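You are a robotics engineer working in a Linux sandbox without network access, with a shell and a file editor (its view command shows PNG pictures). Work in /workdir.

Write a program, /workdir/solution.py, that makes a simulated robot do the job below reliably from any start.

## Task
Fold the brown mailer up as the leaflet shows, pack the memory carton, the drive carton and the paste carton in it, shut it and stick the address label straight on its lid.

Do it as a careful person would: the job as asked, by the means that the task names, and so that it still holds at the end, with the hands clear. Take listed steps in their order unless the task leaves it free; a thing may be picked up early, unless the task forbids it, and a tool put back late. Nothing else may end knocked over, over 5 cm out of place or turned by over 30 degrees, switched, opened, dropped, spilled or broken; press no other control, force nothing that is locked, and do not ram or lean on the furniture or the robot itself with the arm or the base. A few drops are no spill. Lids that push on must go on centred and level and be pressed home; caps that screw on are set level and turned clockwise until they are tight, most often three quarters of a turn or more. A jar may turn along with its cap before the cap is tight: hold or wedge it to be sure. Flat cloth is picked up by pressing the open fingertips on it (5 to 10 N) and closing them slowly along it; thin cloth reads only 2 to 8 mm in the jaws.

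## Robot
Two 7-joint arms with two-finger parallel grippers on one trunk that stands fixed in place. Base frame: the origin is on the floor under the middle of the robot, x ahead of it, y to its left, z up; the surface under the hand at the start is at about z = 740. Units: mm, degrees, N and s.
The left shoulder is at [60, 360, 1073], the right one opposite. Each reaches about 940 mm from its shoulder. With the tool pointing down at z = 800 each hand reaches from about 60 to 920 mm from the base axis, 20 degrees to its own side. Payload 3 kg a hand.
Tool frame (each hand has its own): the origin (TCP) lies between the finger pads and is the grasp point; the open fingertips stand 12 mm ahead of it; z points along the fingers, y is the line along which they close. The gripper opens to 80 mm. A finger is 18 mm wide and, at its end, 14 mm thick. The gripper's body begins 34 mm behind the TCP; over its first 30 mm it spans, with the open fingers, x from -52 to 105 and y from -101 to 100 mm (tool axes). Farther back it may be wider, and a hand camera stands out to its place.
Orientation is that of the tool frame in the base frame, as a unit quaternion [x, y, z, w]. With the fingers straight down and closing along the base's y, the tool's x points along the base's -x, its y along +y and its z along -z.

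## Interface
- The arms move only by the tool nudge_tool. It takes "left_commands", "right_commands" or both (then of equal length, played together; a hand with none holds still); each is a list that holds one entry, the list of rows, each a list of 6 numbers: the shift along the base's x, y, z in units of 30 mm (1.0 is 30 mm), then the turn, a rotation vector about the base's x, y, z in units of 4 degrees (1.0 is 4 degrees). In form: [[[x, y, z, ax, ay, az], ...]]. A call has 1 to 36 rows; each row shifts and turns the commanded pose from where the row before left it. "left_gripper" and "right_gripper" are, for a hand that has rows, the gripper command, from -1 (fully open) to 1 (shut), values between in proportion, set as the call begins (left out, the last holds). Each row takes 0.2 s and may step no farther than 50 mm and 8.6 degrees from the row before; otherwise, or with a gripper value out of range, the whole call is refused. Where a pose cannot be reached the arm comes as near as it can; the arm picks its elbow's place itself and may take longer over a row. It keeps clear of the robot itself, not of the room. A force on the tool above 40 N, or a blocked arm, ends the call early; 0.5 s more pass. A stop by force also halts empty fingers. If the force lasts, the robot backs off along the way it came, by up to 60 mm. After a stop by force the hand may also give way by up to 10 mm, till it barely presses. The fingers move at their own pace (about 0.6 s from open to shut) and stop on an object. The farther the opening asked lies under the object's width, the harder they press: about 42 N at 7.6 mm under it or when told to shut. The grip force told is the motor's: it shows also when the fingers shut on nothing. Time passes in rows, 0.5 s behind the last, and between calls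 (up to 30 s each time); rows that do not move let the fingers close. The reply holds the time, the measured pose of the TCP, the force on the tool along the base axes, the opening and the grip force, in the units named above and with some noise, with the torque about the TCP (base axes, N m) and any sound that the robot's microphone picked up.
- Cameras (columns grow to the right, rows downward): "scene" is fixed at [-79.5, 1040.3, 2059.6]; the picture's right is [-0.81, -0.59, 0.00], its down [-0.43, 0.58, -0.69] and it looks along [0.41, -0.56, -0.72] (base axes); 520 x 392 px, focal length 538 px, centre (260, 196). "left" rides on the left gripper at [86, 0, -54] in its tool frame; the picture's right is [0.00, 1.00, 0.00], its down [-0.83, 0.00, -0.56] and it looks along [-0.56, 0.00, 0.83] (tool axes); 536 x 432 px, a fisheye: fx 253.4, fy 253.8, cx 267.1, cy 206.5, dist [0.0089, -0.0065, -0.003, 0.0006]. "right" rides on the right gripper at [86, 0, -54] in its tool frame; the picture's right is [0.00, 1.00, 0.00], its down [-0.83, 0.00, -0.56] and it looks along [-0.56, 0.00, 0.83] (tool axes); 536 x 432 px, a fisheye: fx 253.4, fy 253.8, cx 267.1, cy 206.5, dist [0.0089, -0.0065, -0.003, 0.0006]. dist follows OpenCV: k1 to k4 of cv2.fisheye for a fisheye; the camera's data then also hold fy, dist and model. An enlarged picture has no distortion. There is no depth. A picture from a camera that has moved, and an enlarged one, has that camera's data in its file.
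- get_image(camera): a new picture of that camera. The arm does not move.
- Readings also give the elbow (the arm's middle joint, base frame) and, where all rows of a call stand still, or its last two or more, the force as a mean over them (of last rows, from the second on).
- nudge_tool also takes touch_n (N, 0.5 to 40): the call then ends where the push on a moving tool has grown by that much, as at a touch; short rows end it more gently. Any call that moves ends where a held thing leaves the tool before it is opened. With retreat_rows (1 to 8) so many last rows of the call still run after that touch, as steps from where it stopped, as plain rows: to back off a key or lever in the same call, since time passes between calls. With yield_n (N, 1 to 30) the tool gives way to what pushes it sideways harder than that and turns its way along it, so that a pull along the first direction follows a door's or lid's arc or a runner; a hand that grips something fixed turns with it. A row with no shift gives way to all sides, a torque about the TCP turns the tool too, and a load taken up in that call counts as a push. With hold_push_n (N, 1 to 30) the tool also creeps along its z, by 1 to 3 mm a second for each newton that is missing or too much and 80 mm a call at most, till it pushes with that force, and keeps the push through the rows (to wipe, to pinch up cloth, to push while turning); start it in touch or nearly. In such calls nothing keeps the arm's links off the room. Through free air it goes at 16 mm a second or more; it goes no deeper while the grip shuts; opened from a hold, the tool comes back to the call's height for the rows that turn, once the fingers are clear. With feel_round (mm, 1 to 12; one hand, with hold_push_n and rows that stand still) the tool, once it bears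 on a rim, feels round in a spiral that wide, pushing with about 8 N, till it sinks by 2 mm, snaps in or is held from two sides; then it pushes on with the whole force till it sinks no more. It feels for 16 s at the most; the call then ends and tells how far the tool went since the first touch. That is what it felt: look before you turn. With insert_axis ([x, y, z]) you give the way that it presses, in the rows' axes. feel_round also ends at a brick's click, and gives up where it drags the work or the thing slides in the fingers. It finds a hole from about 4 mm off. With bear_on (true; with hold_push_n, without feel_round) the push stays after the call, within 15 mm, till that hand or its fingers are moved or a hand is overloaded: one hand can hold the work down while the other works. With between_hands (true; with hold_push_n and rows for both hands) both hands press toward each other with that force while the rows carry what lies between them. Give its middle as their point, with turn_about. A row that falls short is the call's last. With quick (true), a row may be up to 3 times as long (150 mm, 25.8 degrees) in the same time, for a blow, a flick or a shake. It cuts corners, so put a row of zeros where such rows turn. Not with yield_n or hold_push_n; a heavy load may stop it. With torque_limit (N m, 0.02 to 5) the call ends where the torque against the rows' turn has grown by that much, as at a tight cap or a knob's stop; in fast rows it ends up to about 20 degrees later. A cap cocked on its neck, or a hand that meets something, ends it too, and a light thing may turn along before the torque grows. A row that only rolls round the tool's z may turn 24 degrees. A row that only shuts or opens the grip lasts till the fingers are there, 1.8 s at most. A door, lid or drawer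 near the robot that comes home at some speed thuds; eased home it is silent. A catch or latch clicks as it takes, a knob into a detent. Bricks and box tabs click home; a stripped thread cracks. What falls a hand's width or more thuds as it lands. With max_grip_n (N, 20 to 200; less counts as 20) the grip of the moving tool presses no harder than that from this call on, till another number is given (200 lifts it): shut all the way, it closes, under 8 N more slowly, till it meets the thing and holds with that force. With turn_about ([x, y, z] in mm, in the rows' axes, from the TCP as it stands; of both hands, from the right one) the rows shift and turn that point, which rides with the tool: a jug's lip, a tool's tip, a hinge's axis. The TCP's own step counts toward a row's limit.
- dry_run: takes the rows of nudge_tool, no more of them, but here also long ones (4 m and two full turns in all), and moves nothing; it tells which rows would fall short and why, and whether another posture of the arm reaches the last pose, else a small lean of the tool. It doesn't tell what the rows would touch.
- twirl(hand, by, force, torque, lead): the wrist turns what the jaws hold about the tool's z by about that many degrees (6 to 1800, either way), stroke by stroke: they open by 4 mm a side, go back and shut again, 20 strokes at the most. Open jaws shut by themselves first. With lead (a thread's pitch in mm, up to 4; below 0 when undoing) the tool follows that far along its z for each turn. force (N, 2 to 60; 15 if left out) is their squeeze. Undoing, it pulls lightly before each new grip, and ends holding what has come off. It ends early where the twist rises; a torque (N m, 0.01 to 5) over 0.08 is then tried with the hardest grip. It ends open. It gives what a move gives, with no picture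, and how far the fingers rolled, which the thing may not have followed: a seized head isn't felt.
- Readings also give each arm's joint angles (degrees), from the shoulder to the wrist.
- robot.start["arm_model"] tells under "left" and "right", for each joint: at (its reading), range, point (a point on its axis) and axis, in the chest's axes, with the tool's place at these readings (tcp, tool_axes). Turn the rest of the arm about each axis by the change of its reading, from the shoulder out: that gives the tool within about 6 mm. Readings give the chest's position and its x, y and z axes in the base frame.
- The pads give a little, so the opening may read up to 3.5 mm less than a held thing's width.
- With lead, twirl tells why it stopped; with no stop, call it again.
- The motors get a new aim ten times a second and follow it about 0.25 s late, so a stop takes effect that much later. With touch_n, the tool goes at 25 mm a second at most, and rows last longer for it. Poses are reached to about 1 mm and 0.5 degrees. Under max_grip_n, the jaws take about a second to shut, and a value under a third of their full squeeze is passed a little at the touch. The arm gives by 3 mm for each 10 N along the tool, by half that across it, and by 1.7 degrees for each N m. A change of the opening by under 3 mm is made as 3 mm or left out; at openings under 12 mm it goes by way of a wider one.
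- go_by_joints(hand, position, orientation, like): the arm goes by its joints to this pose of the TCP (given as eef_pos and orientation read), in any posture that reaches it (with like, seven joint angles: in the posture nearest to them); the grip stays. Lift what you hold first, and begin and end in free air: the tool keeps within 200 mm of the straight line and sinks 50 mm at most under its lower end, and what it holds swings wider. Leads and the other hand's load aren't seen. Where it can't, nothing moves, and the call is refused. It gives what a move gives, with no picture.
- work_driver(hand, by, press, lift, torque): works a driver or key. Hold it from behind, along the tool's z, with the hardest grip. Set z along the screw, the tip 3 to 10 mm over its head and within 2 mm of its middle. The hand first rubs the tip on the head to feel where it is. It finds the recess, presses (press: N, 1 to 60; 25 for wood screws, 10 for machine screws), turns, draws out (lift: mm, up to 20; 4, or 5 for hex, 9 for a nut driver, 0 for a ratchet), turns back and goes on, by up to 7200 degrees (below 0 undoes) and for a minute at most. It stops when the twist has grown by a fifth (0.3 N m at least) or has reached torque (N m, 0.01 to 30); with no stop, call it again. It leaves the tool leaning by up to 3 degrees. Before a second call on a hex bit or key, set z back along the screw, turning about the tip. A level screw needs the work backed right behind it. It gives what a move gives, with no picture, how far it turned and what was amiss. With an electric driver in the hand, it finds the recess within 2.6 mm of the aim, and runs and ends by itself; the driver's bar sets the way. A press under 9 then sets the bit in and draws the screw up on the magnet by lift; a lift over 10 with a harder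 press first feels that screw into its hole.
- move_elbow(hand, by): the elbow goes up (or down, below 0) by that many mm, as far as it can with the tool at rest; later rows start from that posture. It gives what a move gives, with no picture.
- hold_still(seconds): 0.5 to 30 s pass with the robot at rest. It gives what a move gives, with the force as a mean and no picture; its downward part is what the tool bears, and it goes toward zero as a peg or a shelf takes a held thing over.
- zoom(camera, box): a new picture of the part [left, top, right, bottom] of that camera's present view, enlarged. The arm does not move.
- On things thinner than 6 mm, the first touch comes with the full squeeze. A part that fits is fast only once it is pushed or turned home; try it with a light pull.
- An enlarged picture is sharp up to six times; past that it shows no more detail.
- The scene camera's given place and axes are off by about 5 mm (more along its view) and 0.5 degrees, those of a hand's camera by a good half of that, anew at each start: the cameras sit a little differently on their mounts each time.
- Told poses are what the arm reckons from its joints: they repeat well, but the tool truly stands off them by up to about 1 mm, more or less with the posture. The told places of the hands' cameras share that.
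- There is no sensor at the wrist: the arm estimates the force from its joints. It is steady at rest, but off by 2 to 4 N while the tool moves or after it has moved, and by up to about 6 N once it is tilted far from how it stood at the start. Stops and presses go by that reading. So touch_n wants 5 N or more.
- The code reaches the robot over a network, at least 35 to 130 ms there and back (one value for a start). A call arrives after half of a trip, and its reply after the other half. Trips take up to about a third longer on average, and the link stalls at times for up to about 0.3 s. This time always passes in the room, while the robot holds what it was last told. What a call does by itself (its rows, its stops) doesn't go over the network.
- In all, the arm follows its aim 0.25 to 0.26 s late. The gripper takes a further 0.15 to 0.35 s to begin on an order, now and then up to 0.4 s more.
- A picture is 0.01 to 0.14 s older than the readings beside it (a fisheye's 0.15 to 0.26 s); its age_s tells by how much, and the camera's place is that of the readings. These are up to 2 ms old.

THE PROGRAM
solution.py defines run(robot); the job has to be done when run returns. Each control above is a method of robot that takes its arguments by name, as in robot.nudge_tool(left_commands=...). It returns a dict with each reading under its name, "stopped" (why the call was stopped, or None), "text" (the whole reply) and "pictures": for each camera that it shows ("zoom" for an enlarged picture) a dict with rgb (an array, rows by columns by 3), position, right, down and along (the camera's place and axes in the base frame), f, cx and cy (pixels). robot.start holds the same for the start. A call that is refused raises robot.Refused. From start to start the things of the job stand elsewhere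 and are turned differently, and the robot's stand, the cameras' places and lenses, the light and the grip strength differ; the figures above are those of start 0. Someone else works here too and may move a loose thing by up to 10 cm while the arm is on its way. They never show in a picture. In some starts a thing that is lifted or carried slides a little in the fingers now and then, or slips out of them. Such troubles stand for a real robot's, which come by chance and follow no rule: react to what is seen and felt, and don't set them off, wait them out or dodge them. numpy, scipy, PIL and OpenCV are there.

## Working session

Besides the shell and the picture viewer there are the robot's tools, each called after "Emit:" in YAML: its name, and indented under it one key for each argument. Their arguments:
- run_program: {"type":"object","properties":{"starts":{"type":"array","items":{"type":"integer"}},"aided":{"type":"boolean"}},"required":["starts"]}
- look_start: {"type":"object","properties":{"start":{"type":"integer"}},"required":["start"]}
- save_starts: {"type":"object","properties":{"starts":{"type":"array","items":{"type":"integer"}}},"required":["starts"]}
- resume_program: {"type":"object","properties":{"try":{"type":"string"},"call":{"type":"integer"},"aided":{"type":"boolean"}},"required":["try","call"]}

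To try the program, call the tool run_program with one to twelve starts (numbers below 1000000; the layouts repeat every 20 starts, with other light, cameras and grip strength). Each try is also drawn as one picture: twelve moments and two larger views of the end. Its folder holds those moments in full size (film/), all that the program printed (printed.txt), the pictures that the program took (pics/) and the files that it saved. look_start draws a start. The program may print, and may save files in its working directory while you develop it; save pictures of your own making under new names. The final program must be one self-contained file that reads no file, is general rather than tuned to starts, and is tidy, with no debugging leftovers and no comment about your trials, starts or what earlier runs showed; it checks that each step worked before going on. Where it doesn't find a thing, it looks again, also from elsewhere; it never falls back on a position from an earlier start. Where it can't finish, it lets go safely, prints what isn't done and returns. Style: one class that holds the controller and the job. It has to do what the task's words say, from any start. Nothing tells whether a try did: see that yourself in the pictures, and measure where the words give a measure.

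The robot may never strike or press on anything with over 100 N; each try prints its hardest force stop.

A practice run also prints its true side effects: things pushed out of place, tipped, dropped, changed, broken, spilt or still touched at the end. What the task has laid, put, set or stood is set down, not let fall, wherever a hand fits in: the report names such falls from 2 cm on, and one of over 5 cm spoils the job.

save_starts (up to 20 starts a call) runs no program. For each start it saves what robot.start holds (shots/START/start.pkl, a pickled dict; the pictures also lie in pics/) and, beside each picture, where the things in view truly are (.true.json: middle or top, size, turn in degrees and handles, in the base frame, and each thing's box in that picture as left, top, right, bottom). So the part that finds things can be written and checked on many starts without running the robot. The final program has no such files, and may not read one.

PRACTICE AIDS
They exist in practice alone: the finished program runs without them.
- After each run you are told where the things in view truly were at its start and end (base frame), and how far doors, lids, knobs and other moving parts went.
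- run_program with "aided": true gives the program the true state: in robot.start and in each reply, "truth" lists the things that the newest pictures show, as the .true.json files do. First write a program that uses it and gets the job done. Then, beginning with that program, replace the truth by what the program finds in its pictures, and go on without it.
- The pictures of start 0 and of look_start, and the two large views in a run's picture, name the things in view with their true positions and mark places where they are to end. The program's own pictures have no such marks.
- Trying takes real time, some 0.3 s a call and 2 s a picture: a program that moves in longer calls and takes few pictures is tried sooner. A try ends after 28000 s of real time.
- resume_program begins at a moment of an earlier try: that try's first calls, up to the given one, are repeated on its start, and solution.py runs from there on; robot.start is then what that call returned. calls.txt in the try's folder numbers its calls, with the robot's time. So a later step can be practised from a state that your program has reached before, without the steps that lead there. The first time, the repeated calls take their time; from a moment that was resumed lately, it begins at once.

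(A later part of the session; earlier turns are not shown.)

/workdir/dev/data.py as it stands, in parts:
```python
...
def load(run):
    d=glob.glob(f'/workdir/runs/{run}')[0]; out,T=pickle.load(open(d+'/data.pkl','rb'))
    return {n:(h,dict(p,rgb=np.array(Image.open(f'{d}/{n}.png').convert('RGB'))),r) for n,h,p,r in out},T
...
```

Emit:
run_program:
  starts: [100,103,104,107,108,113,118,119]
  aided: true

```text
start 100: the program ran to its end; ended at 601 s after 379 calls; force stops 9, the hardest at 47 N; side effects: none; picture: runs/073_start100/film.png
truly, at the start (base frame, mm): brown mailer middle [460.0, 103.0, 741.0], turned -86.0 degrees; memory carton middle [522.0, -199.0, 748.0], turned -25.0 degrees; brown mailer inside top [464.0, 103.0, 743.0], turned -86.0 degrees; drive carton middle [653.0, -192.0, 748.0], turned -8.0 degrees; paste carton middle [651.0, -65.0, 748.0], turned -176.0 degrees; address label middle [608.0, 363.0, 815.0], turned -102.0 degrees; brown mailer left wall top middle [448.0, 272.0, 741.0], turned to 0.0 degrees (shut 90.0, open 0.0); brown mailer left inner wall middle [446.0, 309.0, 741.0], turned to 0.0 degrees (shut 90.0, open 0.0); brown mailer left outer wall middle [451.0, 235.0, 741.0], turned to -0.0 degrees (shut 90.0, open 0.0); brown mailer left back ear middle [540.0, 228.0, 741.0], turned to 0.0 degrees (shut 90.0, open 0.0); label feeder middle [647.0, 354.0, 777.0], turned -102.0 degrees; brown mailer left front ear middle [363.0, 216.0, 741.0], turned to -0.0 degrees (shut 90.0, open 0.0); brown mailer left lid wing middle [631.0, 227.0, 741.0], turned to 0.0 degrees (shut 90.0, open 0.0); brown mailer right inner wall middle [473.0, -104.0, 741.0], turned to 0.0 degrees (shut 90.0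, open 0.0); brown mailer back wall middle [550.0, 109.0, 741.0], turned to -0.0 degrees (shut 90.0, open 0.0); brown mailer right wall top middle [471.0, -67.0, 741.0], turned to 0.0 degrees (shut 90.0, open 0.0)
truly, at the end (base frame, mm): brown mailer middle [399.0, -8.0, 741.0], turned -69.0 degrees; memory carton middle [360.0, -199.0, 748.0], turned 0.0 degrees; drive carton middle [653.0, -192.0, 748.0], turned -8.0 degrees; paste carton middle [770.0, -170.0, 748.0], turned -180.0 degrees; address label middle [608.0, 363.0, 815.0], turned -102.0 degrees; brown mailer right lid wing middle [571.0, -62.0, 830.0], turned to 5.6 degrees (shut 90.0, open 0.0); brown mailer left lid wing middle [493.0, 149.0, 828.0], turned to -0.4 degrees (shut 90.0, open 0.0); brown mailer left wall top middle [348.0, 126.0, 796.0], turned to 46.5 degrees (shut 90.0, open 0.0); brown mailer right wall top middle [449.0, -139.0, 798.0], turned to 35.2 degrees (shut 90.0, open 0.0); brown mailer right inner wall middle [438.0, -111.0, 814.0], turned to 70.9 degrees (shut 90.0, open 0.0); brown mailer left inner wall middle [359.0, 96.0, 812.0], turned to 63.3 degrees (shut 90.0, open 0.0); brown mailer left back ear middle [422.0, 106.0, 782.0], turned to 83.4 degrees (shut 90.0, open 0.0); brown mailer right back ear middle [491.0, -76.0, 782.0], turned to 84.7 degrees (shut 90.0, open 0.0); brown mailer left outer wall middle [356.0, 105.0, 767.0], turned to 49.1 degrees (shut 90.0, open 0.0); brown mailer right outer wall middle [442.0, -119.0, 768.0], turned to 51.0 degrees (shut 90.0, open 0.0); brown mailer left front ear middle [328.0, 69.0, 778.0], turned to 86.2 degrees (shut 90.0, open 0.0)
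truly, parts that move: brown mailer left wall top turns from 90 (shut) to 0 (open) degrees: 0 at the start, -0.6 to 91.7 on the way, 46.5 at the end; brown mailer left inner wall turns from 90 (shut) to 0 (open) degrees: 0 at the start, 0 to 112 on the way, 63.3 at the end; brown mailer left outer wall turns from 90 (shut) to 0 (open) degrees: -0 at the start, -0.1 to 90.6 on the way, 49.1 at the end; brown mailer left back ear turns from 90 (shut) to 0 (open) degrees: 0 at the start, -0.1 to 147.5 on the way, 83.4 at the end; brown mailer left front ear turns from 90 (shut) to 0 (open) degrees: -0 at the start, -0.8 to 153.2 on the way, 86.2 at the end; brown mailer left lid wing turns from 90 (shut) to 0 (open) degrees: 0 at the start, -1.7 to 2 on the way, -0.4 at the end; brown mailer right inner wall turns from 90 (shut) to 0 (open) degrees: 0 at the start, 0 to 125.3 on the way, 70.9 at the end; brown mailer back wall turns from 90 (shut) to 0 (open) degrees: -0 at the start, -0 to 88.5 on the way, 44.7 at the end
379 calls, 18 notes

start 103: the program ran to its end; ended at 418 s after 284 calls; force stops 1, the hardest at 40 N; side effects: none; picture: runs/073_start103/film.png
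truly, at the start (base frame, mm): brown mailer middle [383.0, 79.0, 741.0], turned -120.0 degrees; memory carton middle [406.0, -164.0, 748.0], turned 23.0 degrees; brown mailer inside top [386.0, 77.0, 743.0], turned -120.0 degrees; drive carton middle [552.0, -176.0, 748.0], turned 10.0 degrees; paste carton middle [673.0, -207.0, 748.0], turned 113.0 degrees; address label middle [485.0, 378.0, 815.0], turned -118.0 degrees; brown mailer tuck flap middle [613.0, -52.0, 741.0], turned to -0.0 degrees (shut 90.0, open 0.0); brown mailer right lid wing middle [483.0, -107.0, 741.0], turned to 0.0 degrees (shut 90.0, open 0.0); label feeder middle [521.0, 359.0, 777.0], turned -118.0 degrees; brown mailer left back ear middle [520.0, 139.0, 741.0], turned to 0.0 degrees (shut 90.0, open 0.0); brown mailer left lid wing middle [594.0, 88.0, 741.0], turned to 0.0 degrees (shut 90.0, open 0.0); brown mailer left inner wall middle [485.0, 259.0, 741.0], turned to 0.0 degrees (shut 90.0, open 0.0); brown mailer left wall top middle [467.0, 227.0, 741.0], turned to 0.0 degrees (shut 90.0, open 0.0); brown mailer left outer wall middle [448.0, 194.0, 741.0], turned to -0.0 degrees (shut 90.0, open 0.0); brown mailer lid middle [539.0, -10.0, 741.0], turned to -0.0 degrees (shut 90.0, open 0.0); brown mailer right back ear middle [401.0, -69.0, 741.0], turned to 0.0 degrees (shut 90.0, open 0.0)
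truly, at the end (base frame, mm): brown mailer middle [307.0, 25.0, 741.0], turned -101.0 degrees; memory carton middle [389.0, -270.0, 748.0], turned 0.0 degrees; brown mailer inside top [311.0, 24.0, 743.0], turned -101.0 degrees; address label middle [485.0, 378.0, 815.0], turned -118.0 degrees; brown mailer tuck flap middle [511.0, -17.0, 884.0], turned to 0.4 degrees (shut 90.0, open 0.0); brown mailer right lid wing middle [424.0, -112.0, 830.0], turned to 16.7 degrees (shut 90.0, open 0.0); brown mailer left inner wall middle [334.0, 158.0, 831.0], turned to 9.7 degrees (shut 90.0, open 0.0); brown mailer left lid wing middle [473.0, 106.0, 825.0], turned to 0.3 degrees (shut 90.0, open 0.0); brown mailer left wall top middle [336.0, 166.0, 795.0], turned to 46.2 degrees (shut 90.0, open 0.0); brown mailer lid middle [451.0, -4.0, 825.0], turned to 0.7 degrees (shut 90.0, open 0.0); brown mailer left back ear middle [389.0, 107.0, 782.0], turned to 84.8 degrees (shut 90.0, open 0.0); brown mailer left outer wall middle [331.0, 144.0, 767.0], turned to 47.8 degrees (shut 90.0, open 0.0); brown mailer left front ear middle [293.0, 125.0, 776.0], turned to 89.2 degrees (shut 90.0, open 0.0); brown mailer right back ear middle [350.0, -83.0, 782.0], turned to 84.8 degrees (shut 90.0, open 0.0); brown mailer back wall middle [387.0, 8.0, 765.0], turned to 42.5 degrees (shut 90.0, open 0.0); brown mailer front wall middle [249.0, 36.0, 775.0], turned to 86.1 degrees (shut 90.0, open 0.0)
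truly, parts that move: brown mailer tuck flap turns from 90 (shut) to 0 (open) degrees: -0 at the start, -0 to 0.4 on the way, 0.4 at the end; brown mailer right lid wing turns from 90 (shut) to 0 (open) degrees: 0 at the start, -0.7 to 105.3 on the way, 16.7 at the end; brown mailer left back ear turns from 90 (shut) to 0 (open) degrees: 0 at the start, -0.1 to 149.5 on the way, 84.8 at the end; brown mailer left lid wing turns from 90 (shut) to 0 (open) degrees: 0 at the start, 0 to 0.3 on the way, 0.3 at the end; brown mailer left inner wall turns from 90 (shut) to 0 (open) degrees: 0 at the start, 0 to 24 on the way, 9.7 at the end; brown mailer left wall top turns from 90 (shut) to 0 (open) degrees: 0 at the start, -0.4 to 88.5 on the way, 46.2 at the end; brown mailer left outer wall turns from 90 (shut) to 0 (open) degrees: -0 at the start, -1.8 to 89.7 on the way, 47.8 at the end; brown mailer lid turns from 90 (shut) to 0 (open) degrees: -0 at the start, -0 to 14.7 on the way, 0.7 at the end
284 calls, 7 notes

start 104: the program ran to its end; ended at 467 s after 302 calls; force stops 1, the hardest at 41 N; side effects: none; picture: runs/073_start104/film.png
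truly, at the start (base frame, mm): brown mailer middle [518.0, 129.0, 741.0], turned -94.0 degrees; memory carton middle [495.0, -195.0, 748.0], turned 144.0 degrees; brown mailer inside top [522.0, 129.0, 743.0], turned -94.0 degrees; drive carton middle [592.0, -245.0, 748.0], turned -99.0 degrees; paste carton middle [736.0, -165.0, 748.0], turned -42.0 degrees; address label middle [687.0, 332.0, 815.0], turned -97.0 degrees; brown mailer left outer wall middle [528.0, 261.0, 741.0], turned to -0.0 degrees (shut 90.0, open 0.0); brown mailer left front ear middle [438.0, 256.0, 741.0], turned to -0.0 degrees (shut 90.0, open 0.0); brown mailer left wall top middle [530.0, 299.0, 741.0], turned to 0.0 degrees (shut 90.0, open 0.0); brown mailer front wall middle [428.0, 136.0, 741.0], turned to 0.0 degrees (shut 90.0, open 0.0); brown mailer left inner wall middle [533.0, 335.0, 741.0], turned to 0.0 degrees (shut 90.0, open 0.0); brown mailer left back ear middle [616.0, 242.0, 741.0], turned to 0.0 degrees (shut 90.0, open 0.0); brown mailer back wall middle [608.0, 122.0, 741.0], turned to -0.0 degrees (shut 90.0, open 0.0); brown mailer right inner wall middle [503.0, -77.0, 741.0], turned to 0.0 degrees (shut 90.0, open 0.0); brown mailer right wall top middle [505.0, -40.0, 741.0], turned to 0.0 degrees (shut 90.0, open 0.0); brown mailer right back ear middle [598.0, 3.0, 741.0], turned to 0.0 degrees (shut 90.0, open 0.0)
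truly, at the end (base frame, mm): brown mailer middle [390.0, 82.0, 742.0], turned -119.0 degrees; memory carton middle [429.0, -260.0, 748.0], turned 150.0 degrees; brown mailer inside top [393.0, 80.0, 743.0], turned -119.0 degrees; drive carton middle [592.0, -245.0, 748.0], turned -99.0 degrees; paste carton middle [736.0, -165.0, 748.0], turned -42.0 degrees; address label middle [687.0, 332.0, 815.0], turned -97.0 degrees; brown mailer left inner wall middle [475.0, 239.0, 794.0], turned to 56.6 degrees (shut 90.0, open 0.0); brown mailer right lid wing middle [456.0, -80.0, 835.0], turned to 16.3 degrees (shut 90.0, open 0.0); brown mailer tuck flap middle [565.0, -13.0, 893.0], turned to 0.2 degrees (shut 90.0, open 0.0); brown mailer left lid wing middle [568.0, 113.0, 830.0], turned to -2.5 degrees (shut 90.0, open 0.0); brown mailer left back ear middle [489.0, 138.0, 782.0], turned to 86.1 degrees (shut 90.0, open 0.0); brown mailer left outer wall middle [452.0, 198.0, 750.0], turned to 14.9 degrees (shut 90.0, open 0.0); label feeder middle [727.0, 327.0, 777.0], turned -97.0 degrees; brown mailer lid middle [514.0, 15.0, 830.0], turned to 0.8 degrees (shut 90.0, open 0.0); brown mailer left front ear middle [405.0, 182.0, 776.0], turned to 88.7 degrees (shut 90.0, open 0.0); brown mailer right back ear middle [397.0, -32.0, 782.0], turned to 84.4 degrees (shut 90.0, open 0.0)
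truly, parts that move: brown mailer left outer wall turns from 90 (shut) to 0 (open) degrees: -0 at the start, -3.2 to 38.2 on the way, 14.9 at the end; brown mailer left front ear turns from 90 (shut) to 0 (open) degrees: -0 at the start, -35 to 154.9 on the way, 88.7 at the end; brown mailer left wall top turns from 90 (shut) to 0 (open) degrees: 0 at the start, -0.6 to 16.3 on the way, 4.4 at the end; brown mailer front wall turns from 90 (shut) to 0 (open) degrees: 0 at the start, 0 to 150.6 on the way, 85.8 at the end; brown mailer left inner wall turns from 90 (shut) to 0 (open) degrees: 0 at the start, 0 to 109.8 on the way, 56.6 at the end; brown mailer left back ear turns from 90 (shut) to 0 (open) degrees: 0 at the start, -0.1 to 150.2 on the way, 86.1 at the end; brown mailer back wall turns from 90 (shut) to 0 (open) degrees: -0 at the start, -0 to 90.3 on the way, 46 at the end; brown mailer right inner wall turns from 90 (shut) to 0 (open) degrees: 0 at the start, 0 to 0 on the way, -0 at the end
302 calls, 10 notes

start 107: the program ran to its end; ended at 767 s after 509 calls; force stops 4, the hardest at 57 N; side effects: none; picture: runs/073_start107/film.png
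truly, at the start (base frame, mm): brown mailer middle [535.0, 128.0, 741.0], turned -87.0 degrees; memory carton middle [494.0, -183.0, 748.0], turned -119.0 degrees; brown mailer inside top [539.0, 128.0, 743.0], turned -87.0 degrees; drive carton middle [813.0, -50.0, 748.0], turned -76.0 degrees; paste carton middle [672.0, -112.0, 748.0], turned -36.0 degrees; address label middle [766.0, 372.0, 815.0], turned -107.0 degrees; brown mailer left back ear middle [618.0, 252.0, 741.0], turned to 0.0 degrees (shut 90.0, open 0.0); brown mailer right inner wall middle [545.0, -79.0, 741.0], turned to 0.0 degrees (shut 90.0, open 0.0); brown mailer left outer wall middle [528.0, 260.0, 741.0], turned to -0.0 degrees (shut 90.0, open 0.0); brown mailer left lid wing middle [708.0, 249.0, 741.0], turned to 0.0 degrees (shut 90.0, open 0.0); brown mailer left wall top middle [526.0, 297.0, 741.0], turned to 0.0 degrees (shut 90.0, open 0.0); brown mailer right wall top middle [543.0, -42.0, 741.0], turned to 0.0 degrees (shut 90.0, open 0.0); brown mailer left inner wall middle [524.0, 334.0, 741.0], turned to 0.0 degrees (shut 90.0, open 0.0); brown mailer back wall middle [625.0, 132.0, 741.0], turned to -0.0 degrees (shut 90.0, open 0.0); brown mailer right back ear middle [630.0, 12.0, 741.0], turned to 0.0 degrees (shut 90.0, open 0.0); label feeder middle [804.0, 360.0, 777.0], turned -107.0 degrees
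truly, at the end (base frame, mm): brown mailer middle [490.0, 102.0, 742.0], turned -87.0 degrees; memory carton middle [494.0, 153.0, 751.0], turned -177.0 degrees; drive carton middle [495.0, 54.0, 751.0], turned -175.0 degrees; paste carton middle [490.0, 100.0, 751.0], turned 3.0 degrees; address label middle [766.0, 372.0, 815.0], turned -107.0 degrees; brown mailer left lid wing middle [509.0, 198.0, 860.0], turned to 70.7 degrees (shut 90.0, open 0.0); brown mailer right lid wing middle [517.0, 14.0, 860.0], turned to 85.7 degrees (shut 90.0, open 0.0); brown mailer left wall top middle [485.0, 197.0, 809.0], turned to 94.9 degrees (shut 90.0, open 0.0); brown mailer right wall top middle [495.0, 6.0, 810.0], turned to 84.5 degrees (shut 90.0, open 0.0); brown mailer tuck flap middle [499.0, 102.0, 923.0], turned to 71.6 degrees (shut 90.0, open 0.0); brown mailer left outer wall middle [485.0, 200.0, 776.0], turned to 89.6 degrees (shut 90.0, open 0.0); brown mailer right outer wall middle [495.0, 3.0, 776.0], turned to 89.6 degrees (shut 90.0, open 0.0); brown mailer right inner wall middle [494.0, 10.0, 777.0], turned to 94.8 degrees (shut 90.0, open 0.0); brown mailer left inner wall middle [485.0, 193.0, 775.0], turned to 85.5 degrees (shut 90.0, open 0.0); brown mailer lid middle [537.0, 104.0, 864.0], turned to 7.5 degrees (shut 90.0, open 0.0); brown mailer back wall middle [546.0, 104.0, 776.0], turned to 90.9 degrees (shut 90.0, open 0.0)
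truly, parts that move: brown mailer left back ear turns from 90 (shut) to 0 (open) degrees: 0 at the start, -0.1 to 148.5 on the way, 89.5 at the end; brown mailer right inner wall turns from 90 (shut) to 0 (open) degrees: 0 at the start, -0.1 to 137.7 on the way, 94.8 at the end; brown mailer left outer wall turns from 90 (shut) to 0 (open) degrees: -0 at the start, -1.3 to 90.5 on the way, 89.6 at the end; brown mailer left lid wing turns from 90 (shut) to 0 (open) degrees: 0 at the start, -1.6 to 130.8 on the way, 70.7 at the end; brown mailer left wall top turns from 90 (shut) to 0 (open) degrees: 0 at the start, -0.6 to 96.2 on the way, 94.9 at the end; brown mailer right wall top turns from 90 (shut) to 0 (open) degrees: 0 at the start, 0 to 86.3 on the way, 84.5 at the end; brown mailer left inner wall turns from 90 (shut) to 0 (open) degrees: 0 at the start, 0 to 137.6 on the way, 85.5 at the end; brown mailer back wall turns from 90 (shut) to 0 (open) degrees: -0 at the start, -0 to 91.2 on the way, 90.9 at the end
509 calls, 18 notes

start 108: the program ran to its end; ended at 129 s after 87 calls; force stops 1, the hardest at 40 N; side effects: none; picture: runs/073_start108/film.png
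truly, at the start (base frame, mm): brown mailer middle [343.0, -110.0, 741.0], turned -91.0 degrees; memory carton middle [429.0, -339.0, 748.0], turned -124.0 degrees; brown mailer inside top [347.0, -110.0, 743.0], turned -91.0 degrees; drive carton middle [545.0, -325.0, 748.0], turned -30.0 degrees; paste carton middle [668.0, -336.0, 748.0], turned -167.0 degrees; address label middle [511.0, 262.0, 815.0], turned -87.0 degrees; brown mailer left back ear middle [434.0, 9.0, 741.0], turned to 0.0 degrees (shut 90.0, open 0.0); brown mailer left lid wing middle [524.0, 0.0, 741.0], turned to 0.0 degrees (shut 90.0, open 0.0); brown mailer left wall top middle [345.0, 60.0, 741.0], turned to 0.0 degrees (shut 90.0, open 0.0); brown mailer left inner wall middle [346.0, 97.0, 741.0], turned to 0.0 degrees (shut 90.0, open 0.0); brown mailer left outer wall middle [345.0, 23.0, 741.0], turned to -0.0 degrees (shut 90.0, open 0.0); label feeder middle [552.0, 264.0, 777.0], turned -87.0 degrees; brown mailer lid middle [522.0, -112.0, 741.0], turned to -0.0 degrees (shut 90.0, open 0.0); brown mailer back wall middle [433.0, -111.0, 741.0], turned to -0.0 degrees (shut 90.0, open 0.0); brown mailer right inner wall middle [340.0, -316.0, 741.0], turned to 0.0 degrees (shut 90.0, open 0.0); brown mailer right wall top middle [340.0, -279.0, 741.0], turned to 0.0 degrees (shut 90.0, open 0.0)
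truly, at the end (base frame, mm): brown mailer middle [357.0, -111.0, 742.0], turned -87.0 degrees; memory carton middle [659.0, -231.0, 748.0], turned -120.0 degrees; brown mailer inside top [361.0, -111.0, 743.0], turned -87.0 degrees; drive carton middle [550.0, -359.0, 748.0], turned 0.0 degrees; paste carton middle [668.0, -336.0, 748.0], turned -167.0 degrees; address label middle [511.0, 262.0, 815.0], turned -87.0 degrees; brown mailer right front ear middle [299.0, -234.0, 773.0], turned to -1.0 degrees (shut 90.0, open 0.0); brown mailer front wall middle [293.0, -114.0, 775.0], turned to 78.5 degrees (shut 90.0, open 0.0); brown mailer right outer wall middle [363.0, -244.0, 742.0], turned to 0.0 degrees (shut 90.0, open 0.0); brown mailer right wall top middle [365.0, -281.0, 742.0], turned to -0.0 degrees (shut 90.0, open 0.0); brown mailer right inner wall middle [367.0, -318.0, 742.0], turned to -0.0 degrees (shut 90.0, open 0.0); brown mailer left front ear middle [287.0, 5.0, 773.0], turned to -1.0 degrees (shut 90.0, open 0.0); brown mailer right back ear middle [452.0, -227.0, 742.0], turned to 0.1 degrees (shut 90.0, open 0.0); brown mailer back wall middle [447.0, -107.0, 741.0], turned to -0.0 degrees (shut 90.0, open 0.0); brown mailer left outer wall middle [350.0, 21.0, 742.0], turned to 0.0 degrees (shut 90.0, open 0.0); brown mailer left wall top middle [348.0, 58.0, 742.0], turned to 0.0 degrees (shut 90.0, open 0.0)
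truly, parts that move: brown mailer left back ear turns from 90 (shut) to 0 (open) degrees: 0 at the start, 0 to 0.1 on the way, 0.1 at the end; brown mailer left lid wing turns from 90 (shut) to 0 (open) degrees: 0 at the start, 0 to 0.1 on the way, 0.1 at the end; brown mailer left wall top turns from 90 (shut) to 0 (open) degrees: 0 at the start, 0 to 0 on the way, 0 at the end; brown mailer left inner wall turns from 90 (shut) to 0 (open) degrees: 0 at the start, 0 to 0 on the way, 0 at the end; brown mailer left outer wall turns from 90 (shut) to 0 (open) degrees: -0 at the start, -0 to 0.9 on the way, 0 at the end; brown mailer lid turns from 90 (shut) to 0 (open) degrees: -0 at the start, -0 to -0 on the way, 0 at the end; brown mailer back wall turns from 90 (shut) to 0 (open) degrees: -0 at the start, -0 to 7.1 on the way, -0 at the end; brown mailer right inner wall turns from 90 (shut) to 0 (open) degrees: 0 at the start, 0 to 0 on the way, -0 at the end
87 calls, 7 notes

start 113: the program ran to its end; ended at 71 s after 42 calls; force stops 0; side effects: none; picture: runs/073_start113/film.png
truly, at the start (base frame, mm): brown mailer middle [568.0, -68.0, 741.0], turned 40.0 degrees; memory carton middle [489.0, -288.0, 748.0], turned 101.0 degrees; brown mailer inside top [565.0, -65.0, 743.0], turned 40.0 degrees; drive carton middle [744.0, -249.0, 748.0], turned 70.0 degrees; paste carton middle [612.0, -288.0, 748.0], turned 154.0 degrees; address label middle [672.0, 257.0, 815.0], turned -122.0 degrees; brown mailer right lid wing middle [539.0, 141.0, 741.0], turned to 0.0 degrees (shut 90.0, open 0.0); brown mailer right back ear middle [603.0, 77.0, 741.0], turned to 0.0 degrees (shut 90.0, open 0.0); brown mailer lid middle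 [453.0, 69.0, 741.0], turned to -0.0 degrees (shut 90.0, open 0.0); brown mailer back wall middle [510.0, 1.0, 741.0], turned to -0.0 degrees (shut 90.0, open 0.0); brown mailer left front ear middle [533.0, -214.0, 741.0], turned to -0.0 degrees (shut 90.0, open 0.0); brown mailer tuck flap middle [398.0, 135.0, 741.0], turned to -0.0 degrees (shut 90.0, open 0.0); brown mailer right outer wall middle [670.0, 17.0, 741.0], turned to -0.0 degrees (shut 90.0, open 0.0); label feeder middle [707.0, 236.0, 777.0], turned -122.0 degrees; brown mailer left inner wall middle [410.0, -201.0, 741.0], turned to 0.0 degrees (shut 90.0, open 0.0); brown mailer left wall top middle [438.0, -177.0, 741.0], turned to 0.0 degrees (shut 90.0, open 0.0)
truly, at the end (base frame, mm): brown mailer middle [568.0, -68.0, 741.0], turned 40.0 degrees; memory carton middle [489.0, -288.0, 748.0], turned 101.0 degrees; brown mailer inside top [565.0, -65.0, 743.0], turned 40.0 degrees; drive carton middle [744.0, -249.0, 748.0], turned 70.0 degrees; paste carton middle [612.0, -288.0, 748.0], turned 154.0 degrees; address label middle [672.0, 257.0, 815.0], turned -122.0 degrees; brown mailer right lid wing middle [539.0, 141.0, 741.0], turned to 0.0 degrees (shut 90.0, open 0.0); brown mailer tuck flap middle [398.0, 135.0, 741.0], turned to -0.0 degrees (shut 90.0, open 0.0); brown mailer lid middle [453.0, 69.0, 741.0], turned to -0.0 degrees (shut 90.0, open 0.0); brown mailer right back ear middle [603.0, 77.0, 741.0], turned to 0.0 degrees (shut 90.0, open 0.0); brown mailer front wall middle [626.0, -137.0, 741.0], turned to 0.0 degrees (shut 90.0, open 0.0); label feeder middle [707.0, 236.0, 777.0], turned -122.0 degrees; brown mailer back wall middle [510.0, 1.0, 741.0], turned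 to -0.0 degrees (shut 90.0, open 0.0); brown mailer right front ear middle [717.0, -59.0, 741.0], turned to -0.0 degrees (shut 90.0, open 0.0); brown mailer left front ear middle [533.0, -214.0, 741.0], turned to -0.0 degrees (shut 90.0, open 0.0); brown mailer left lid wing middle [367.0, -3.0, 741.0], turned to 0.0 degrees (shut 90.0, open 0.0)
truly, parts that move: brown mailer right lid wing turns from 90 (shut) to 0 (open) degrees: 0 at the start, 0 to 0 on the way, 0 at the end; brown mailer right back ear turns from 90 (shut) to 0 (open) degrees: 0 at the start, 0 to 0 on the way, 0 at the end; brown mailer lid turns from 90 (shut) to 0 (open) degrees: -0 at the start, -0 to -0 on the way, -0 at the end; brown mailer back wall turns from 90 (shut) to 0 (open) degrees: -0 at the start, -0 to -0 on the way, -0 at the end; brown mailer left front ear turns from 90 (shut) to 0 (open) degrees: -0 at the start, -0 to -0 on the way, -0 at the end; brown mailer tuck flap turns from 90 (shut) to 0 (open) degrees: -0 at the start, -0 to -0 on the way, -0 at the end; brown mailer right outer wall turns from 90 (shut) to 0 (open) degrees: -0 at the start, -0 to -0 on the way, -0 at the end; brown mailer left inner wall turns from 90 (shut) to 0 (open) degrees: 0 at the start, 0 to 0 on the way, 0 at the end
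42 calls, 3 notes

start 118: the program ran to its end; ended at 520 s after 335 calls; force stops 1, the hardest at 48 N; side effects: none; picture: runs/073_start118/film.png
truly, at the start (base frame, mm): brown mailer middle [388.0, 241.0, 741.0], turned -88.0 degrees; memory carton middle [350.0, -108.0, 748.0], turned 171.0 degrees; brown mailer inside top [392.0, 242.0, 743.0], turned -88.0 degrees; drive carton middle [519.0, -49.0, 748.0], turned -63.0 degrees; paste carton middle [612.0, -5.0, 748.0], turned -55.0 degrees; address label middle [630.0, 455.0, 815.0], turned -110.0 degrees; brown mailer left outer wall middle [383.0, 374.0, 741.0], turned to -0.0 degrees (shut 90.0, open 0.0); leaflet middle [829.0, 82.0, 873.0], turned -103.0 degrees; brown mailer left wall top middle [382.0, 411.0, 741.0], turned to 0.0 degrees (shut 90.0, open 0.0); brown mailer left back ear middle [473.0, 364.0, 741.0], turned to 0.0 degrees (shut 90.0, open 0.0); brown mailer left inner wall middle [381.0, 448.0, 741.0], turned to 0.0 degrees (shut 90.0, open 0.0); brown mailer left front ear middle [295.0, 358.0, 741.0], turned to -0.0 degrees (shut 90.0, open 0.0); brown mailer back wall middle [478.0, 244.0, 741.0], turned to -0.0 degrees (shut 90.0, open 0.0); brown mailer front wall middle [298.0, 238.0, 741.0], turned to 0.0 degrees (shut 90.0, open 0.0); brown mailer left lid wing middle [563.0, 360.0, 741.0], turned to 0.0 degrees (shut 90.0, open 0.0); brown mailer right lid wing middle [571.0, 135.0, 741.0], turned to 0.0 degrees (shut 90.0, open 0.0)
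truly, at the end (base frame, mm): brown mailer middle [330.0, 242.0, 741.0], turned -127.0 degrees; memory carton middle [319.0, -150.0, 748.0], turned 150.0 degrees; brown mailer inside top [333.0, 240.0, 743.0], turned -127.0 degrees; drive carton middle [520.0, -78.0, 748.0], turned -90.0 degrees; paste carton middle [611.0, -70.0, 748.0], turned 60.0 degrees; address label middle [630.0, 455.0, 815.0], turned -110.0 degrees; brown mailer tuck flap middle [487.0, 125.0, 895.0], turned to 11.6 degrees (shut 90.0, open 0.0); brown mailer left inner wall middle [435.0, 384.0, 800.0], turned to 55.8 degrees (shut 90.0, open 0.0); brown mailer right lid wing middle [374.0, 71.0, 833.0], turned to 16.3 degrees (shut 90.0, open 0.0); brown mailer left wall top middle [429.0, 375.0, 766.0], turned to 1.3 degrees (shut 90.0, open 0.0); brown mailer left lid wing middle [512.0, 246.0, 828.0], turned to -1.4 degrees (shut 90.0, open 0.0); brown mailer lid middle [445.0, 157.0, 828.0], turned to 4.1 degrees (shut 90.0, open 0.0); brown mailer left back ear middle [439.0, 283.0, 782.0], turned to 84.5 degrees (shut 90.0, open 0.0); brown mailer left outer wall middle [408.0, 347.0, 753.0], turned to 20.0 degrees (shut 90.0, open 0.0); label feeder middle [668.0, 441.0, 777.0], turned -110.0 degrees; brown mailer left front ear middle [360.0, 339.0, 776.0], turned to 88.2 degrees (shut 90.0, open 0.0)
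truly, parts that move: brown mailer left outer wall turns from 90 (shut) to 0 (open) degrees: -0 at the start, -2.4 to 59.6 on the way, 20 at the end; brown mailer left wall top turns from 90 (shut) to 0 (open) degrees: 0 at the start, -0.7 to 14.4 on the way, 1.3 at the end; brown mailer left back ear turns from 90 (shut) to 0 (open) degrees: 0 at the start, 0 to 149.6 on the way, 84.5 at the end; brown mailer left inner wall turns from 90 (shut) to 0 (open) degrees: 0 at the start, 0 to 103.8 on the way, 55.8 at the end; brown mailer left front ear turns from 90 (shut) to 0 (open) degrees: -0 at the start, -17.4 to 154.6 on the way, 88.2 at the end; brown mailer back wall turns from 90 (shut) to 0 (open) degrees: -0 at the start, -0 to 86.4 on the way, 43.2 at the end; brown mailer front wall turns from 90 (shut) to 0 (open) degrees: 0 at the start, 0 to 152.6 on the way, 85.8 at the end; brown mailer left lid wing turns from 90 (shut) to 0 (open) degrees: 0 at the start, -1.5 to 0.8 on the way, -1.4 at the end
335 calls, 12 notes

start 119: the program ran to its end; ended at 386 s after 242 calls; force stops 2, the hardest at 42 N; side effects: none; picture: runs/073_start119/film.png
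truly, at the start (base frame, mm): brown mailer middle [566.0, 58.0, 741.0], turned -104.0 degrees; memory carton middle [468.0, -249.0, 748.0], turned 46.0 degrees; brown mailer inside top [570.0, 57.0, 743.0], turned -104.0 degrees; drive carton middle [658.0, -223.0, 748.0], turned -10.0 degrees; paste carton middle [816.0, -218.0, 748.0], turned 65.0 degrees; address label middle [757.0, 284.0, 815.0], turned -72.0 degrees; brown mailer left front ear middle [508.0, 195.0, 741.0], turned to -0.0 degrees (shut 90.0, open 0.0); brown mailer front wall middle [479.0, 79.0, 741.0], turned to 0.0 degrees (shut 90.0, open 0.0); brown mailer right inner wall middle [517.0, -143.0, 741.0], turned to 0.0 degrees (shut 90.0, open 0.0); brown mailer left outer wall middle [598.0, 186.0, 741.0], turned to -0.0 degrees (shut 90.0, open 0.0); brown mailer left wall top middle [607.0, 223.0, 741.0], turned to 0.0 degrees (shut 90.0, open 0.0); brown mailer right wall top middle [526.0, -107.0, 741.0], turned to 0.0 degrees (shut 90.0, open 0.0); brown mailer left inner wall middle [615.0, 258.0, 741.0], turned to 0.0 degrees (shut 90.0, open 0.0); brown mailer right back ear middle [624.0, -80.0, 741.0], turned to 0.0 degrees (shut 90.0, open 0.0); brown mailer left back ear middle [681.0, 153.0, 741.0], turned to 0.0 degrees (shut 90.0, open 0.0); brown mailer right outer wall middle [535.0, -71.0, 741.0], turned to -0.0 degrees (shut 90.0, open 0.0)
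truly, at the end (base frame, mm): brown mailer middle [420.0, 63.0, 741.0], turned -109.0 degrees; memory carton middle [459.0, -262.0, 748.0], turned 55.0 degrees; brown mailer inside top [424.0, 62.0, 743.0], turned -109.0 degrees; drive carton middle [658.0, -223.0, 748.0], turned -10.0 degrees; paste carton middle [816.0, -218.0, 748.0], turned 65.0 degrees; address label middle [757.0, 284.0, 815.0], turned -72.0 degrees; brown mailer right lid wing middle [512.0, -87.0, 835.0], turned to 16.8 degrees (shut 90.0, open 0.0); brown mailer tuck flap middle [610.0, -4.0, 891.0], turned to 0.3 degrees (shut 90.0, open 0.0); brown mailer left inner wall middle [483.0, 242.0, 772.0], turned to 56.2 degrees (shut 90.0, open 0.0); brown mailer left lid wing middle [592.0, 122.0, 829.0], turned to -1.4 degrees (shut 90.0, open 0.0); brown mailer lid middle [554.0, 16.0, 830.0], turned to 0.7 degrees (shut 90.0, open 0.0); brown mailer left wall top middle [476.0, 223.0, 742.0], turned to 4.3 degrees (shut 90.0, open 0.0); brown mailer left back ear middle [510.0, 134.0, 782.0], turned to 84.7 degrees (shut 90.0, open 0.0); brown mailer left front ear middle [420.0, 165.0, 776.0], turned to 87.0 degrees (shut 90.0, open 0.0); brown mailer left outer wall middle [464.0, 188.0, 742.0], turned to 0.3 degrees (shut 90.0, open 0.0); brown mailer right back ear middle [446.0, -50.0, 782.0], turned to 83.8 degrees (shut 90.0, open 0.0)
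truly, parts that move: brown mailer left front ear turns from 90 (shut) to 0 (open) degrees: -0 at the start, -14.2 to 152.5 on the way, 87 at the end; brown mailer front wall turns from 90 (shut) to 0 (open) degrees: 0 at the start, 0 to 151 on the way, 86 at the end; brown mailer right inner wall turns from 90 (shut) to 0 (open) degrees: 0 at the start, 0 to 0 on the way, -0 at the end; brown mailer left outer wall turns from 90 (shut) to 0 (open) degrees: -0 at the start, -12.9 to 39.6 on the way, 0.3 at the end; brown mailer left wall top turns from 90 (shut) to 0 (open) degrees: 0 at the start, -0.5 to 16.5 on the way, 4.3 at the end; brown mailer right wall top turns from 90 (shut) to 0 (open) degrees: 0 at the start, 0 to 1.1 on the way, 1.1 at the end; brown mailer left inner wall turns from 90 (shut) to 0 (open) degrees: 0 at the start, 0 to 107.4 on the way, 56.2 at the end; brown mailer right back ear turns from 90 (shut) to 0 (open) degrees: 0 at the start, 0 to 148.1 on the way, 83.8 at the end
242 calls, 7 notes
```

```bash
cd /workdir; for s in 100 103 104 107 108 113 118 119; do echo "## $s"; grep -E '\*\*|PLAN|Gave' runs/073_start$s/log.txt | cut -c1-135 | sed 's/array//g; s/the force on the tool passed its limit/40N/' ; done | head -100
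```

```text
## 100
[16] t19 PLAN [460.4 102.7   3.9] -> [470.  20.   0.] {'memory': ([ 360., -200.,    0.]), 'paste': ([ 770., -170.,    0.])} 3
[72] t106 ** STOP push row 6 (left hand): 40N at 40 
[148] t224 ** FOLD left back ear 96/84
[255] t400 ** STOP seat_wall row 3 (left hand): 40N at 40 
[262] t412 ** STOP seat_wall row 3 (left hand): 40N at 40 
[269] t424 ** STOP seat_wall row 3 (left hand): 40N at 40 
[316] t506 ** STOP fold_wall row 4 (right hand): 40N at 45
[317] t508 ** STOP fold_wall row 4 (right hand): 40N at 47
[318] t509 ** STOP seat_wall row 4 (right hand): 40N at 46
[327] t524 ** STOP seat_wall row 3 (right hand): 40N at 43
[334] t536 ** STOP seat_wall row 2 (right hand): 40N at 40
[341] t545 ** PLACE [10.4  2.2 -4.9]
[350] t559 ** FAIL pack the memory carton stopped in row 3 (right hand): the force on the tool changed by as much as was asked; the com
[361] t573 ** PLACE [55.2 46.3  8.8]
[362] t579 ** SHORT logged/pack left hand out of reach, approached as far as the arm can: ro
[362] t579 ** FAIL pack the memory carton the left arm falls short
[372] t591 ** PLACE [-8.8 -8.1  0.1]
[373] t594 ** SHORT logged/pack left hand out of reach, approached as far as the arm can: ro
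[373] t594 ** FAIL pack the memory carton the left arm falls short
Gave up: pack the memory carton: the left arm falls short. Not done: pack the memory carton; pack the drive carton; pack the paste cart
## 103
[16] t19 PLAN [383.8  79.9 -29.6] -> [420.  10.  10.] {'memory': ([ 390., -270.,    0.]), 'drive': ([ 550., -240.,   30.])} 6
[21] t38 ** FAIL move the memory carton aside stopped in row 3 (right hand): the force on the tool changed by as much as was asked; the
[81] t102 ** STOP push row 4 (right hand): 40N at 40
[275] t406 ** SHORT logged/fold_wall left hand out of reach, approached as far as the arm can: ro
[275] t406 ** FAIL fold the left wall the left arm falls short
[279] t411 ** SHORT away/hop left hand out of reach, approached as far as the arm can: ro
Gave up: the left arm falls short. Not done: fold the left wall; fold the right wall; pack the memory carton; pack the drive carton; pa
[281] t413 ** SHORT _run_code/let_go left hand out of reach, approached as far as the arm can: ro
[284] t418 ** SHORT away/hop left hand out of reach, approached as far as the arm can: ro
## 104
[16] t19 PLAN [517.4 129.1  -4. ] -> [480.  40.  -0.] {'memory': ([ 430., -260.,  150.])} 1.515625 358.86971721875494 -307.6737121
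[43] t66 ** SHORT raise_front/loosen left hand out of reach, approached as far as the arm can: ro
[43] t66 ** FAIL raise the front wall the left arm falls short
[123] t183 ** STOP fold_front_ear row 3 (left hand): the arm was blocked (arm near the other arm);
[123] t183 ** FAIL fold the right front ear stopped in row 3 (left hand): the arm was blocked (arm near the other arm); the commanded p
[135] t197 ** FOLD right front ear 31/83
[275] t419 ** STOP crease_wall row 15 (left hand): 40N at 41
[275] t419 ** FAIL fold the left wall stopped in row 15 (left hand): 40N at 41 N (the readings are f
[281] t427 ** PLACE [ -0.4 -41.   -1. ]
[285] t436 ** FAIL fold the left wall the inner wall is not in the jaws
[295] t454 ** FAIL fold the left wall the inner wall is not in the jaws
Gave up: fold the left wall: the inner wall is not in the jaws. Not done: fold the left wall; fold the right wall; pack the memory cart
## 107
[16] t19 PLAN [535.5 127.8   2.8] -> [510. 140.   5.] {'drive': ([770., -80., 120.])} 2.8542624922381736 412.43436961665236 -258.8
[213] t327 ** STOP loosen row 2 (left hand): 40N at 40 
[213] t327 ** FAIL fold the left wall stopped in row 2 (left hand): 40N at 40 N (the readings are fr
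[253] t396 ** STOP seat_wall row 3 (left hand): 40N at 40 
[423] t633 ** FOLD right wing 107/86
[438] t656 ** FAIL fold the left wing the left wing is not folded
[444] t664 ** PLACE [8.6 2.7 5.4]
[453] t678 ** PLACE [25.6 25.9 -7.3]
[453] t678 ** FOLD left wing 120/2
[453] t678 ** FAIL fold the left wing the left wing is not folded
[459] t686 ** PLACE [42.5 29.6 45.8]
[468] t700 ** FOLD left wing 1/72
[471] t706 ** STOP hop row 2 (left hand): 40N at 57 
[471] t706 ** FAIL shut the lid stopped in row 2 (left hand): 40N at 57 N (the readings are from aft
[476] t714 ** PLACE [44.7 20.2 33.6]
[476] t714 ** FOLD tuck 60/6
[489] t737 ** STOP shut_lid row 2 (left hand): 40N at 40 
[489] t737 ** FAIL shut the lid stopped in row 2 (left hand): 40N at 40 N (the readings are from aft
[503] t758 ** FAIL shut the lid the tuck flap is not in the jaws
Gave up: shut the lid: the tuck flap is not in the jaws. Not done: shut the lid; stick the label on; check the label.
## 108
[16] t21 PLAN [ 342.7 -108.9   -0.9] -> [450. -60.  20.] {'memory': ([ 660., -230.,   60.]), 'drive': ([ 550., -360.,    0.])
[72] t108 ** STOP push row 6 (left hand): 40N at 40 
[74] t114 ** SHORT raise_front/bend right hand out of reach, approached as far as the arm can: r
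[74] t114 ** FAIL raise the front wall the right arm falls short
[78] t119 ** SHORT _run_code/let_go right hand out of reach, approached as far as the arm can: r
[81] t122 ** SHORT away/hop right hand out of reach, approached as far as the arm can: r
Gave up: the right arm falls short. Not done: raise the front wall; slide the blank to where there is room; fold the left front ear; fo
[85] t127 ** SHORT _run_code/let_go right hand out of reach, approached as far as the arm can: r
[87] t129 ** SHORT away/hop right hand out of reach, approached as far as the arm can: r
## 113
[16] t20 ** FAIL make room there is no room to fold the mailer
[26] t43 ** FAIL make room there is no room to fold the mailer
[36] t58 ** FAIL make room there is no room to fold the mailer
Gave up: make room: there is no room to fold the mailer. Not done: make room; raise the front wall; slide the blank to where there is r
## 118
[16] t21 PLAN [388.3 241.2   1.9] -> [410. 150. -10.] {'memory': ([ 320., -150.,  150.]), 'drive': ([520., -80.,  90.]), 'pas
[186] t282 ** SHORT lift_flap/bend right hand out of reach, approached as far as the arm can: r
[186] t282 ** FAIL fold the right back ear the right arm falls short
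[211] t313 ** SHORT bend/push right hand out of reach, approached as far as the arm can: r
[212] t316 ** SHORT lift_flap/bend right hand out of reach, approached as far as the arm can: r
[212] t316 ** FAIL fold the right back ear the right arm falls short
[308] t472 ** STOP crease_wall row 17 (left hand): 40N at 48
[308] t472 ** FAIL fold the left wall stopped in row 17 (left hand): 40N at 48 N (the readings are f
[314] t480 ** PLACE [ -5.6 -83.3   0.7]
[314] t480 ** FOLD left inner 96/55
[318] t490 ** FAIL fold the left wall the inner wall is not in the jaws
[324] t498 ** PLACE [ -1.  -44.1  -1.1]
[328] t508 ** FAIL fold the left wall the inner wall is not in the jaws
Gave up: fold the left wall: the inner wall is not in the jaws. Not done: fold the left wall; fold the right wall; pack the memory cart
## 119
[16] t20 PLAN [566.3  58.5 -13.8] -> [490.  70.   5.] {} 0.20111627640036728 358.49101831464674 -358.71862244345107
[120] t188 ** FOLD left back ear 109/85
[214] t336 ** STOP crease_wall row 14 (left hand): 40N at 42
[214] t336 ** FAIL fold the left wall stopped in row 14 (left hand): 40N at 42 N (the readings are f
```

```bash
cd /workdir; sh() { awk -F'[][]' -v a=$2 -v b=$3 '$2>=a && $2<=b' runs/073_start$1/log.txt | grep -v '\*\*' | sed 's/logged\///; s/_run_code\///; s/out of reach, approached as far as the arm can//' | cut -c1-${4:-200}; }; sh 104 41 43 290; echo; sh 108 73 74 290; echo; sh 118 185 186 300; echo; sh 103 273 275 330; echo; sh 119 211 214 170;  sh 104 274 275 170
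```

```text
[42] t64 LOOK ('left',) [0.99, 0.99] moved 1.8 err [1.7 0.7 0.1]
[43] t66 raise_front/loosen l(-126.5,20.7,94.5) F(-1,-2,1) w0 j10,158,-2,18,-62  |err [1.7 0.7 0.1] t0 left hand : row 1 (row 1: the arm would meet the other arm; short by 6.0 mm and 0.0 degrees)

[74] t114 raise_front/bend r(-103.3,-79.8,72.4) F(-1,-1,0) w0 j92,174,89,35,-104 FW=78 |err [-10.1   1.6  -3.7] t0 right hand : row 5 (row 5: joint 4 at its end (1 is at the shoulder); short by 19.0 mm and 0.0 degrees)

[185] t280 lift_flap/bend/push r(86.2,-125.3,52.3) F(-2,-1,0) w0 j19,126,-20,26,-23 LBE=85 RBE=67 RFE=89 |err [ 0.6 -0.1 -0.1] t0 
[186] t282 fold_back_ear/lift_flap/bend r(86.2,-97.5,55.0) F(-2,-1,-0) w0 j22,125,-19,20,-24 LBE=85 RBE=102 RFE=89 |err [ 0.6 -0.1 -0.1] t0 right hand : row 6 (row 6: the arm would meet the other arm; short by 5.0 mm and 0.0 degrees)

[273] t404 fold_wall l(-5.7,139.8,68.3) F(-1,2,3) w58 j-123,153,136,22,-103 LBE=85 LFE=89 LIW=14 LOW=60 LWT=73 L=13 RBE=85 RLW=6 |err [ 0.9 -1.7  0.5] t0 
[274] t405 fold_wall l(-5.9,94.1,77.9) F(-1,2,2) w58 j-130,141,156,6,-115 FW=86 LBE=89 LFE=89 LIW=12 LOW=89 LWT=64 L=14 RLW=6 |err [ 0.9 -1.7  0.5] t0 
[275] t406 fold_wall l(-5.0,91.1,78.7) F(-1,1,1) w58 j-131,139,164,2,-124 FW=86 LBE=90 LFE=90 LIW=12 LOW=90 LWT=64 L=13 RLW=6 |err [ 0.9 -1.7  0.5] t0 left hand : row 1 (row 1: joint 1, 5 at its end (1 is at the shoulder); short by 4.0 mm and 2.0 degrees)

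[211] t330 fold_wall/crease_wall l(-0.2,193.4,54.0) F(2,-2,1) w45 j60,153,53,-6,-40 LBE=85 LFE=87 LIW=52 LWT=4 L=9 RBE=84 RLW=6 |err [-4.   1.7 -0.3] t0 
[212] t332 fold_wall/crease_wall/grip l(-0.4,193.2,54.2) F(2,-1,1) w20 j60,153,53,-6,-40 LBE=85 LFE=87 LIW=53 LWT=5 L=9 RBE=84 RLW=6 |err [-4.   1.7  0.7] t0 
[213] t333 crease_wall/clamp/grip l(-0.5,193.2,54.4) F(2,-1,1) w2 j60,153,53,-6,-41 LBE=85 LFE=87 LIW=59 LWT=6 L=9 RBE=84 RLW=6 |err [-4.   1.7 -0.3] t0 
[214] t336 fold_wall/crease_wall l(-2.0,124.8,114.1) F(1,5,1) w2 j-24,144,-27,35,57 LBE=86 LFE=87 LIW=63 LOW=36 LWT=6 L=9 RBE=84 RLW=12 |err [-7.  12.7 -2.3] t3 
[274] t416 crease_wall/clamp/grip l(-0.1,193.4,53.4) F(0,-2,1) w3 j32,146,73,12,-60 LBE=86 LFE=89 LIW=59 LWT=6 L=8 RBE=84 RLW=4 |err [-2.3  2.1  0.2] t0 
[275] t419 fold_wall/crease_wall l(-1.7,124.3,115.0) F(-1,-1,1) w3 j-28,144,-29,32,51 LBE=86 LFE=89 LIW=61 LLW=-2 LOW=38 LWT=6 L=12 RBE=84 RLW=5 |err [-0.3 12.1 -0.8] t4 
```

```bash
cd /workdir; sed -n 80,140p dev/geo.py; python - <<'EOF'
import pickle,numpy as np
np.set_printoptions(precision=2,suppress=True,linewidth=200)
m=pickle.load(open('/workdir/shots/14/start.pkl','rb'))['arm_model']['right']
for k,v in m.items(): print(k,np.array(v).tolist())
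EOF
```

```text
def ik(h,pose,q,it=40,centre=0.0):
    lim=np.array(AM[h]['range']); q=np.array(q,float); mid=lim.mean(1); half=(lim[:,1]-lim[:,0])/2
    for _ in range(it):
        p,R,ax,pt=arm_fk(h,q); e=np.r_[(pose[0]-p)/300,Rot.from_matrix(pose[1]@R.T).as_rotvec()]
        J=np.vstack([np.cross(ax,p-pt).T/300,ax.T]); Ji=J.T@np.linalg.inv(J@J.T+1e-3*np.eye(6))
        x=(q-mid)/half; dq=Ji@e*min(1,.3/max(np.linalg.norm(e),1e-9))-centre*(np.eye(7)-Ji@J)@(x**7)
        q=np.clip(q+np.degrees(dq),lim[:,0],lim[:,1])
        if np.linalg.norm(e)<1e-3 and not centre: break
    return q,np.linalg.norm(e)*300
def ik1(h,pose,q,j1,it=60):
    """IK with the first joint fixed"""
    lim=np.array(AM[h]['range']); q=np.array(q,float); q0=q[0]
    for k in range(it):
        q[0]=q0+(j1-q0)*min(1,(k+1)/20)
        p,R,ax,pt=arm_fk(h,q); e=np.r_[(pose[0]-p)/300,Rot.from_matrix(pose[1]@R.T).as_rotvec()]
        J=np.vstack([np.cross(ax,p-pt).T/300,ax.T])[:,1:]
        q[1:]=np.clip(q[1:]+np.degrees(J.T@np.linalg.solve(J@J.T+1e-3*np.eye(6),e)*min(1,.3/max(np.linalg.norm(e),1e-9))),lim[1:,0],lim[1:,1])
    return q,np.linalg.norm(e)*300
def seg(a,b,n=12): return a+np.linspace(0,1,n)[:,None]*(b-a)
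def arm_caps(h,q):
    p,R,ax,pt=arm_fk(h,q); w=pt[4]; a5=ax[4]*np.sign(ax[4]@(w-pt[3])); n=ax[5]*(-1 if h=='left' else 1); z=R[:,2]
    return {'fore':(seg(pt[3],w-230*a5),60),'plate':(seg(w+85*n,w-190*a5+70*n),40),'w5':(seg(w-10*n,w+80*n),52),'l6':(seg(w,p-207*z),46),'col':(seg(p-120*z,p-225*z),46),
            'hand':(seg(p-68*z-70*R[:,1],p-68*z+70*R[:,1]),34),'block':(seg(p-55*z-35*R[:,0],p-78*z-35*R[:,0]),18),'cam':(seg(p-54*z+90*R[:,0],p-95*z+30*R[:,0]),16),'l7':(seg(p-120*z+55*R[:,0],p-135*z+55*R[:,0]),30)}
def arm_gap(ql,qr):
    A,B=arm_caps('left',ql),arm_caps('right',qr)
    return sorted((float(np.linalg.norm(a[:,None]-b[None],axis=2).min()-ra-rb),i,j) for i,(a,ra) in A.items() for j,(b,rb) in B.items())
from scipy.spatial.transform import Slerp
def track(h,q,poses,n=12):
    q=np.array(q,float)
    for p1,R1 in poses:
        p0,R0,_,_=arm_fk(h,q); S=Slerp([0,1],Rot.from_matrix([R0,R1]))
        for t in np.linspace(0,1,n+1)[1:]: q,e=ik(h,(p0+t*(p1-p0),S(t).as_matrix()),q,it=8)
    return q
at [2.83, -3.36, 1.77, 132.37, 0.13, 50.99, 4.47]
range [[-164.0, 164.0], [-99.0, 99.0], [-164.0, 164.0], [6.0, 174.0], [-164.0, 164.0], [-33.0, 179.0], [-209.0, 119.0]]
point [[60.0, -360.0, 0.0], [60.0, -360.0, 0.0], [41.5, -360.9, 315.5], [123.6, -354.3, 320.3], [472.8, -326.6, 142.7], [472.8, -326.6, 142.7], [560.5, -319.7, 35.7]]
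axis [[0.0, 0.0, 1.0], [-0.0494, 0.9988, 0.0], [-0.0585, -0.0029, 0.9983], [-0.0801, 0.9968, -0.0018], [0.7746, 0.0611, -0.6294], [-0.0787, 0.9969, -0.0001], [0.0001, -0.0001, -1.0]]
slides [False, False, False, False, False, False, False]
tcp [560.6, -319.7, -64.3]
tool_axes [[-1.0, -0.0008, -0.0001], [-0.0008, 1.0, -0.0001], [0.0001, -0.0001, -1.0]]
```

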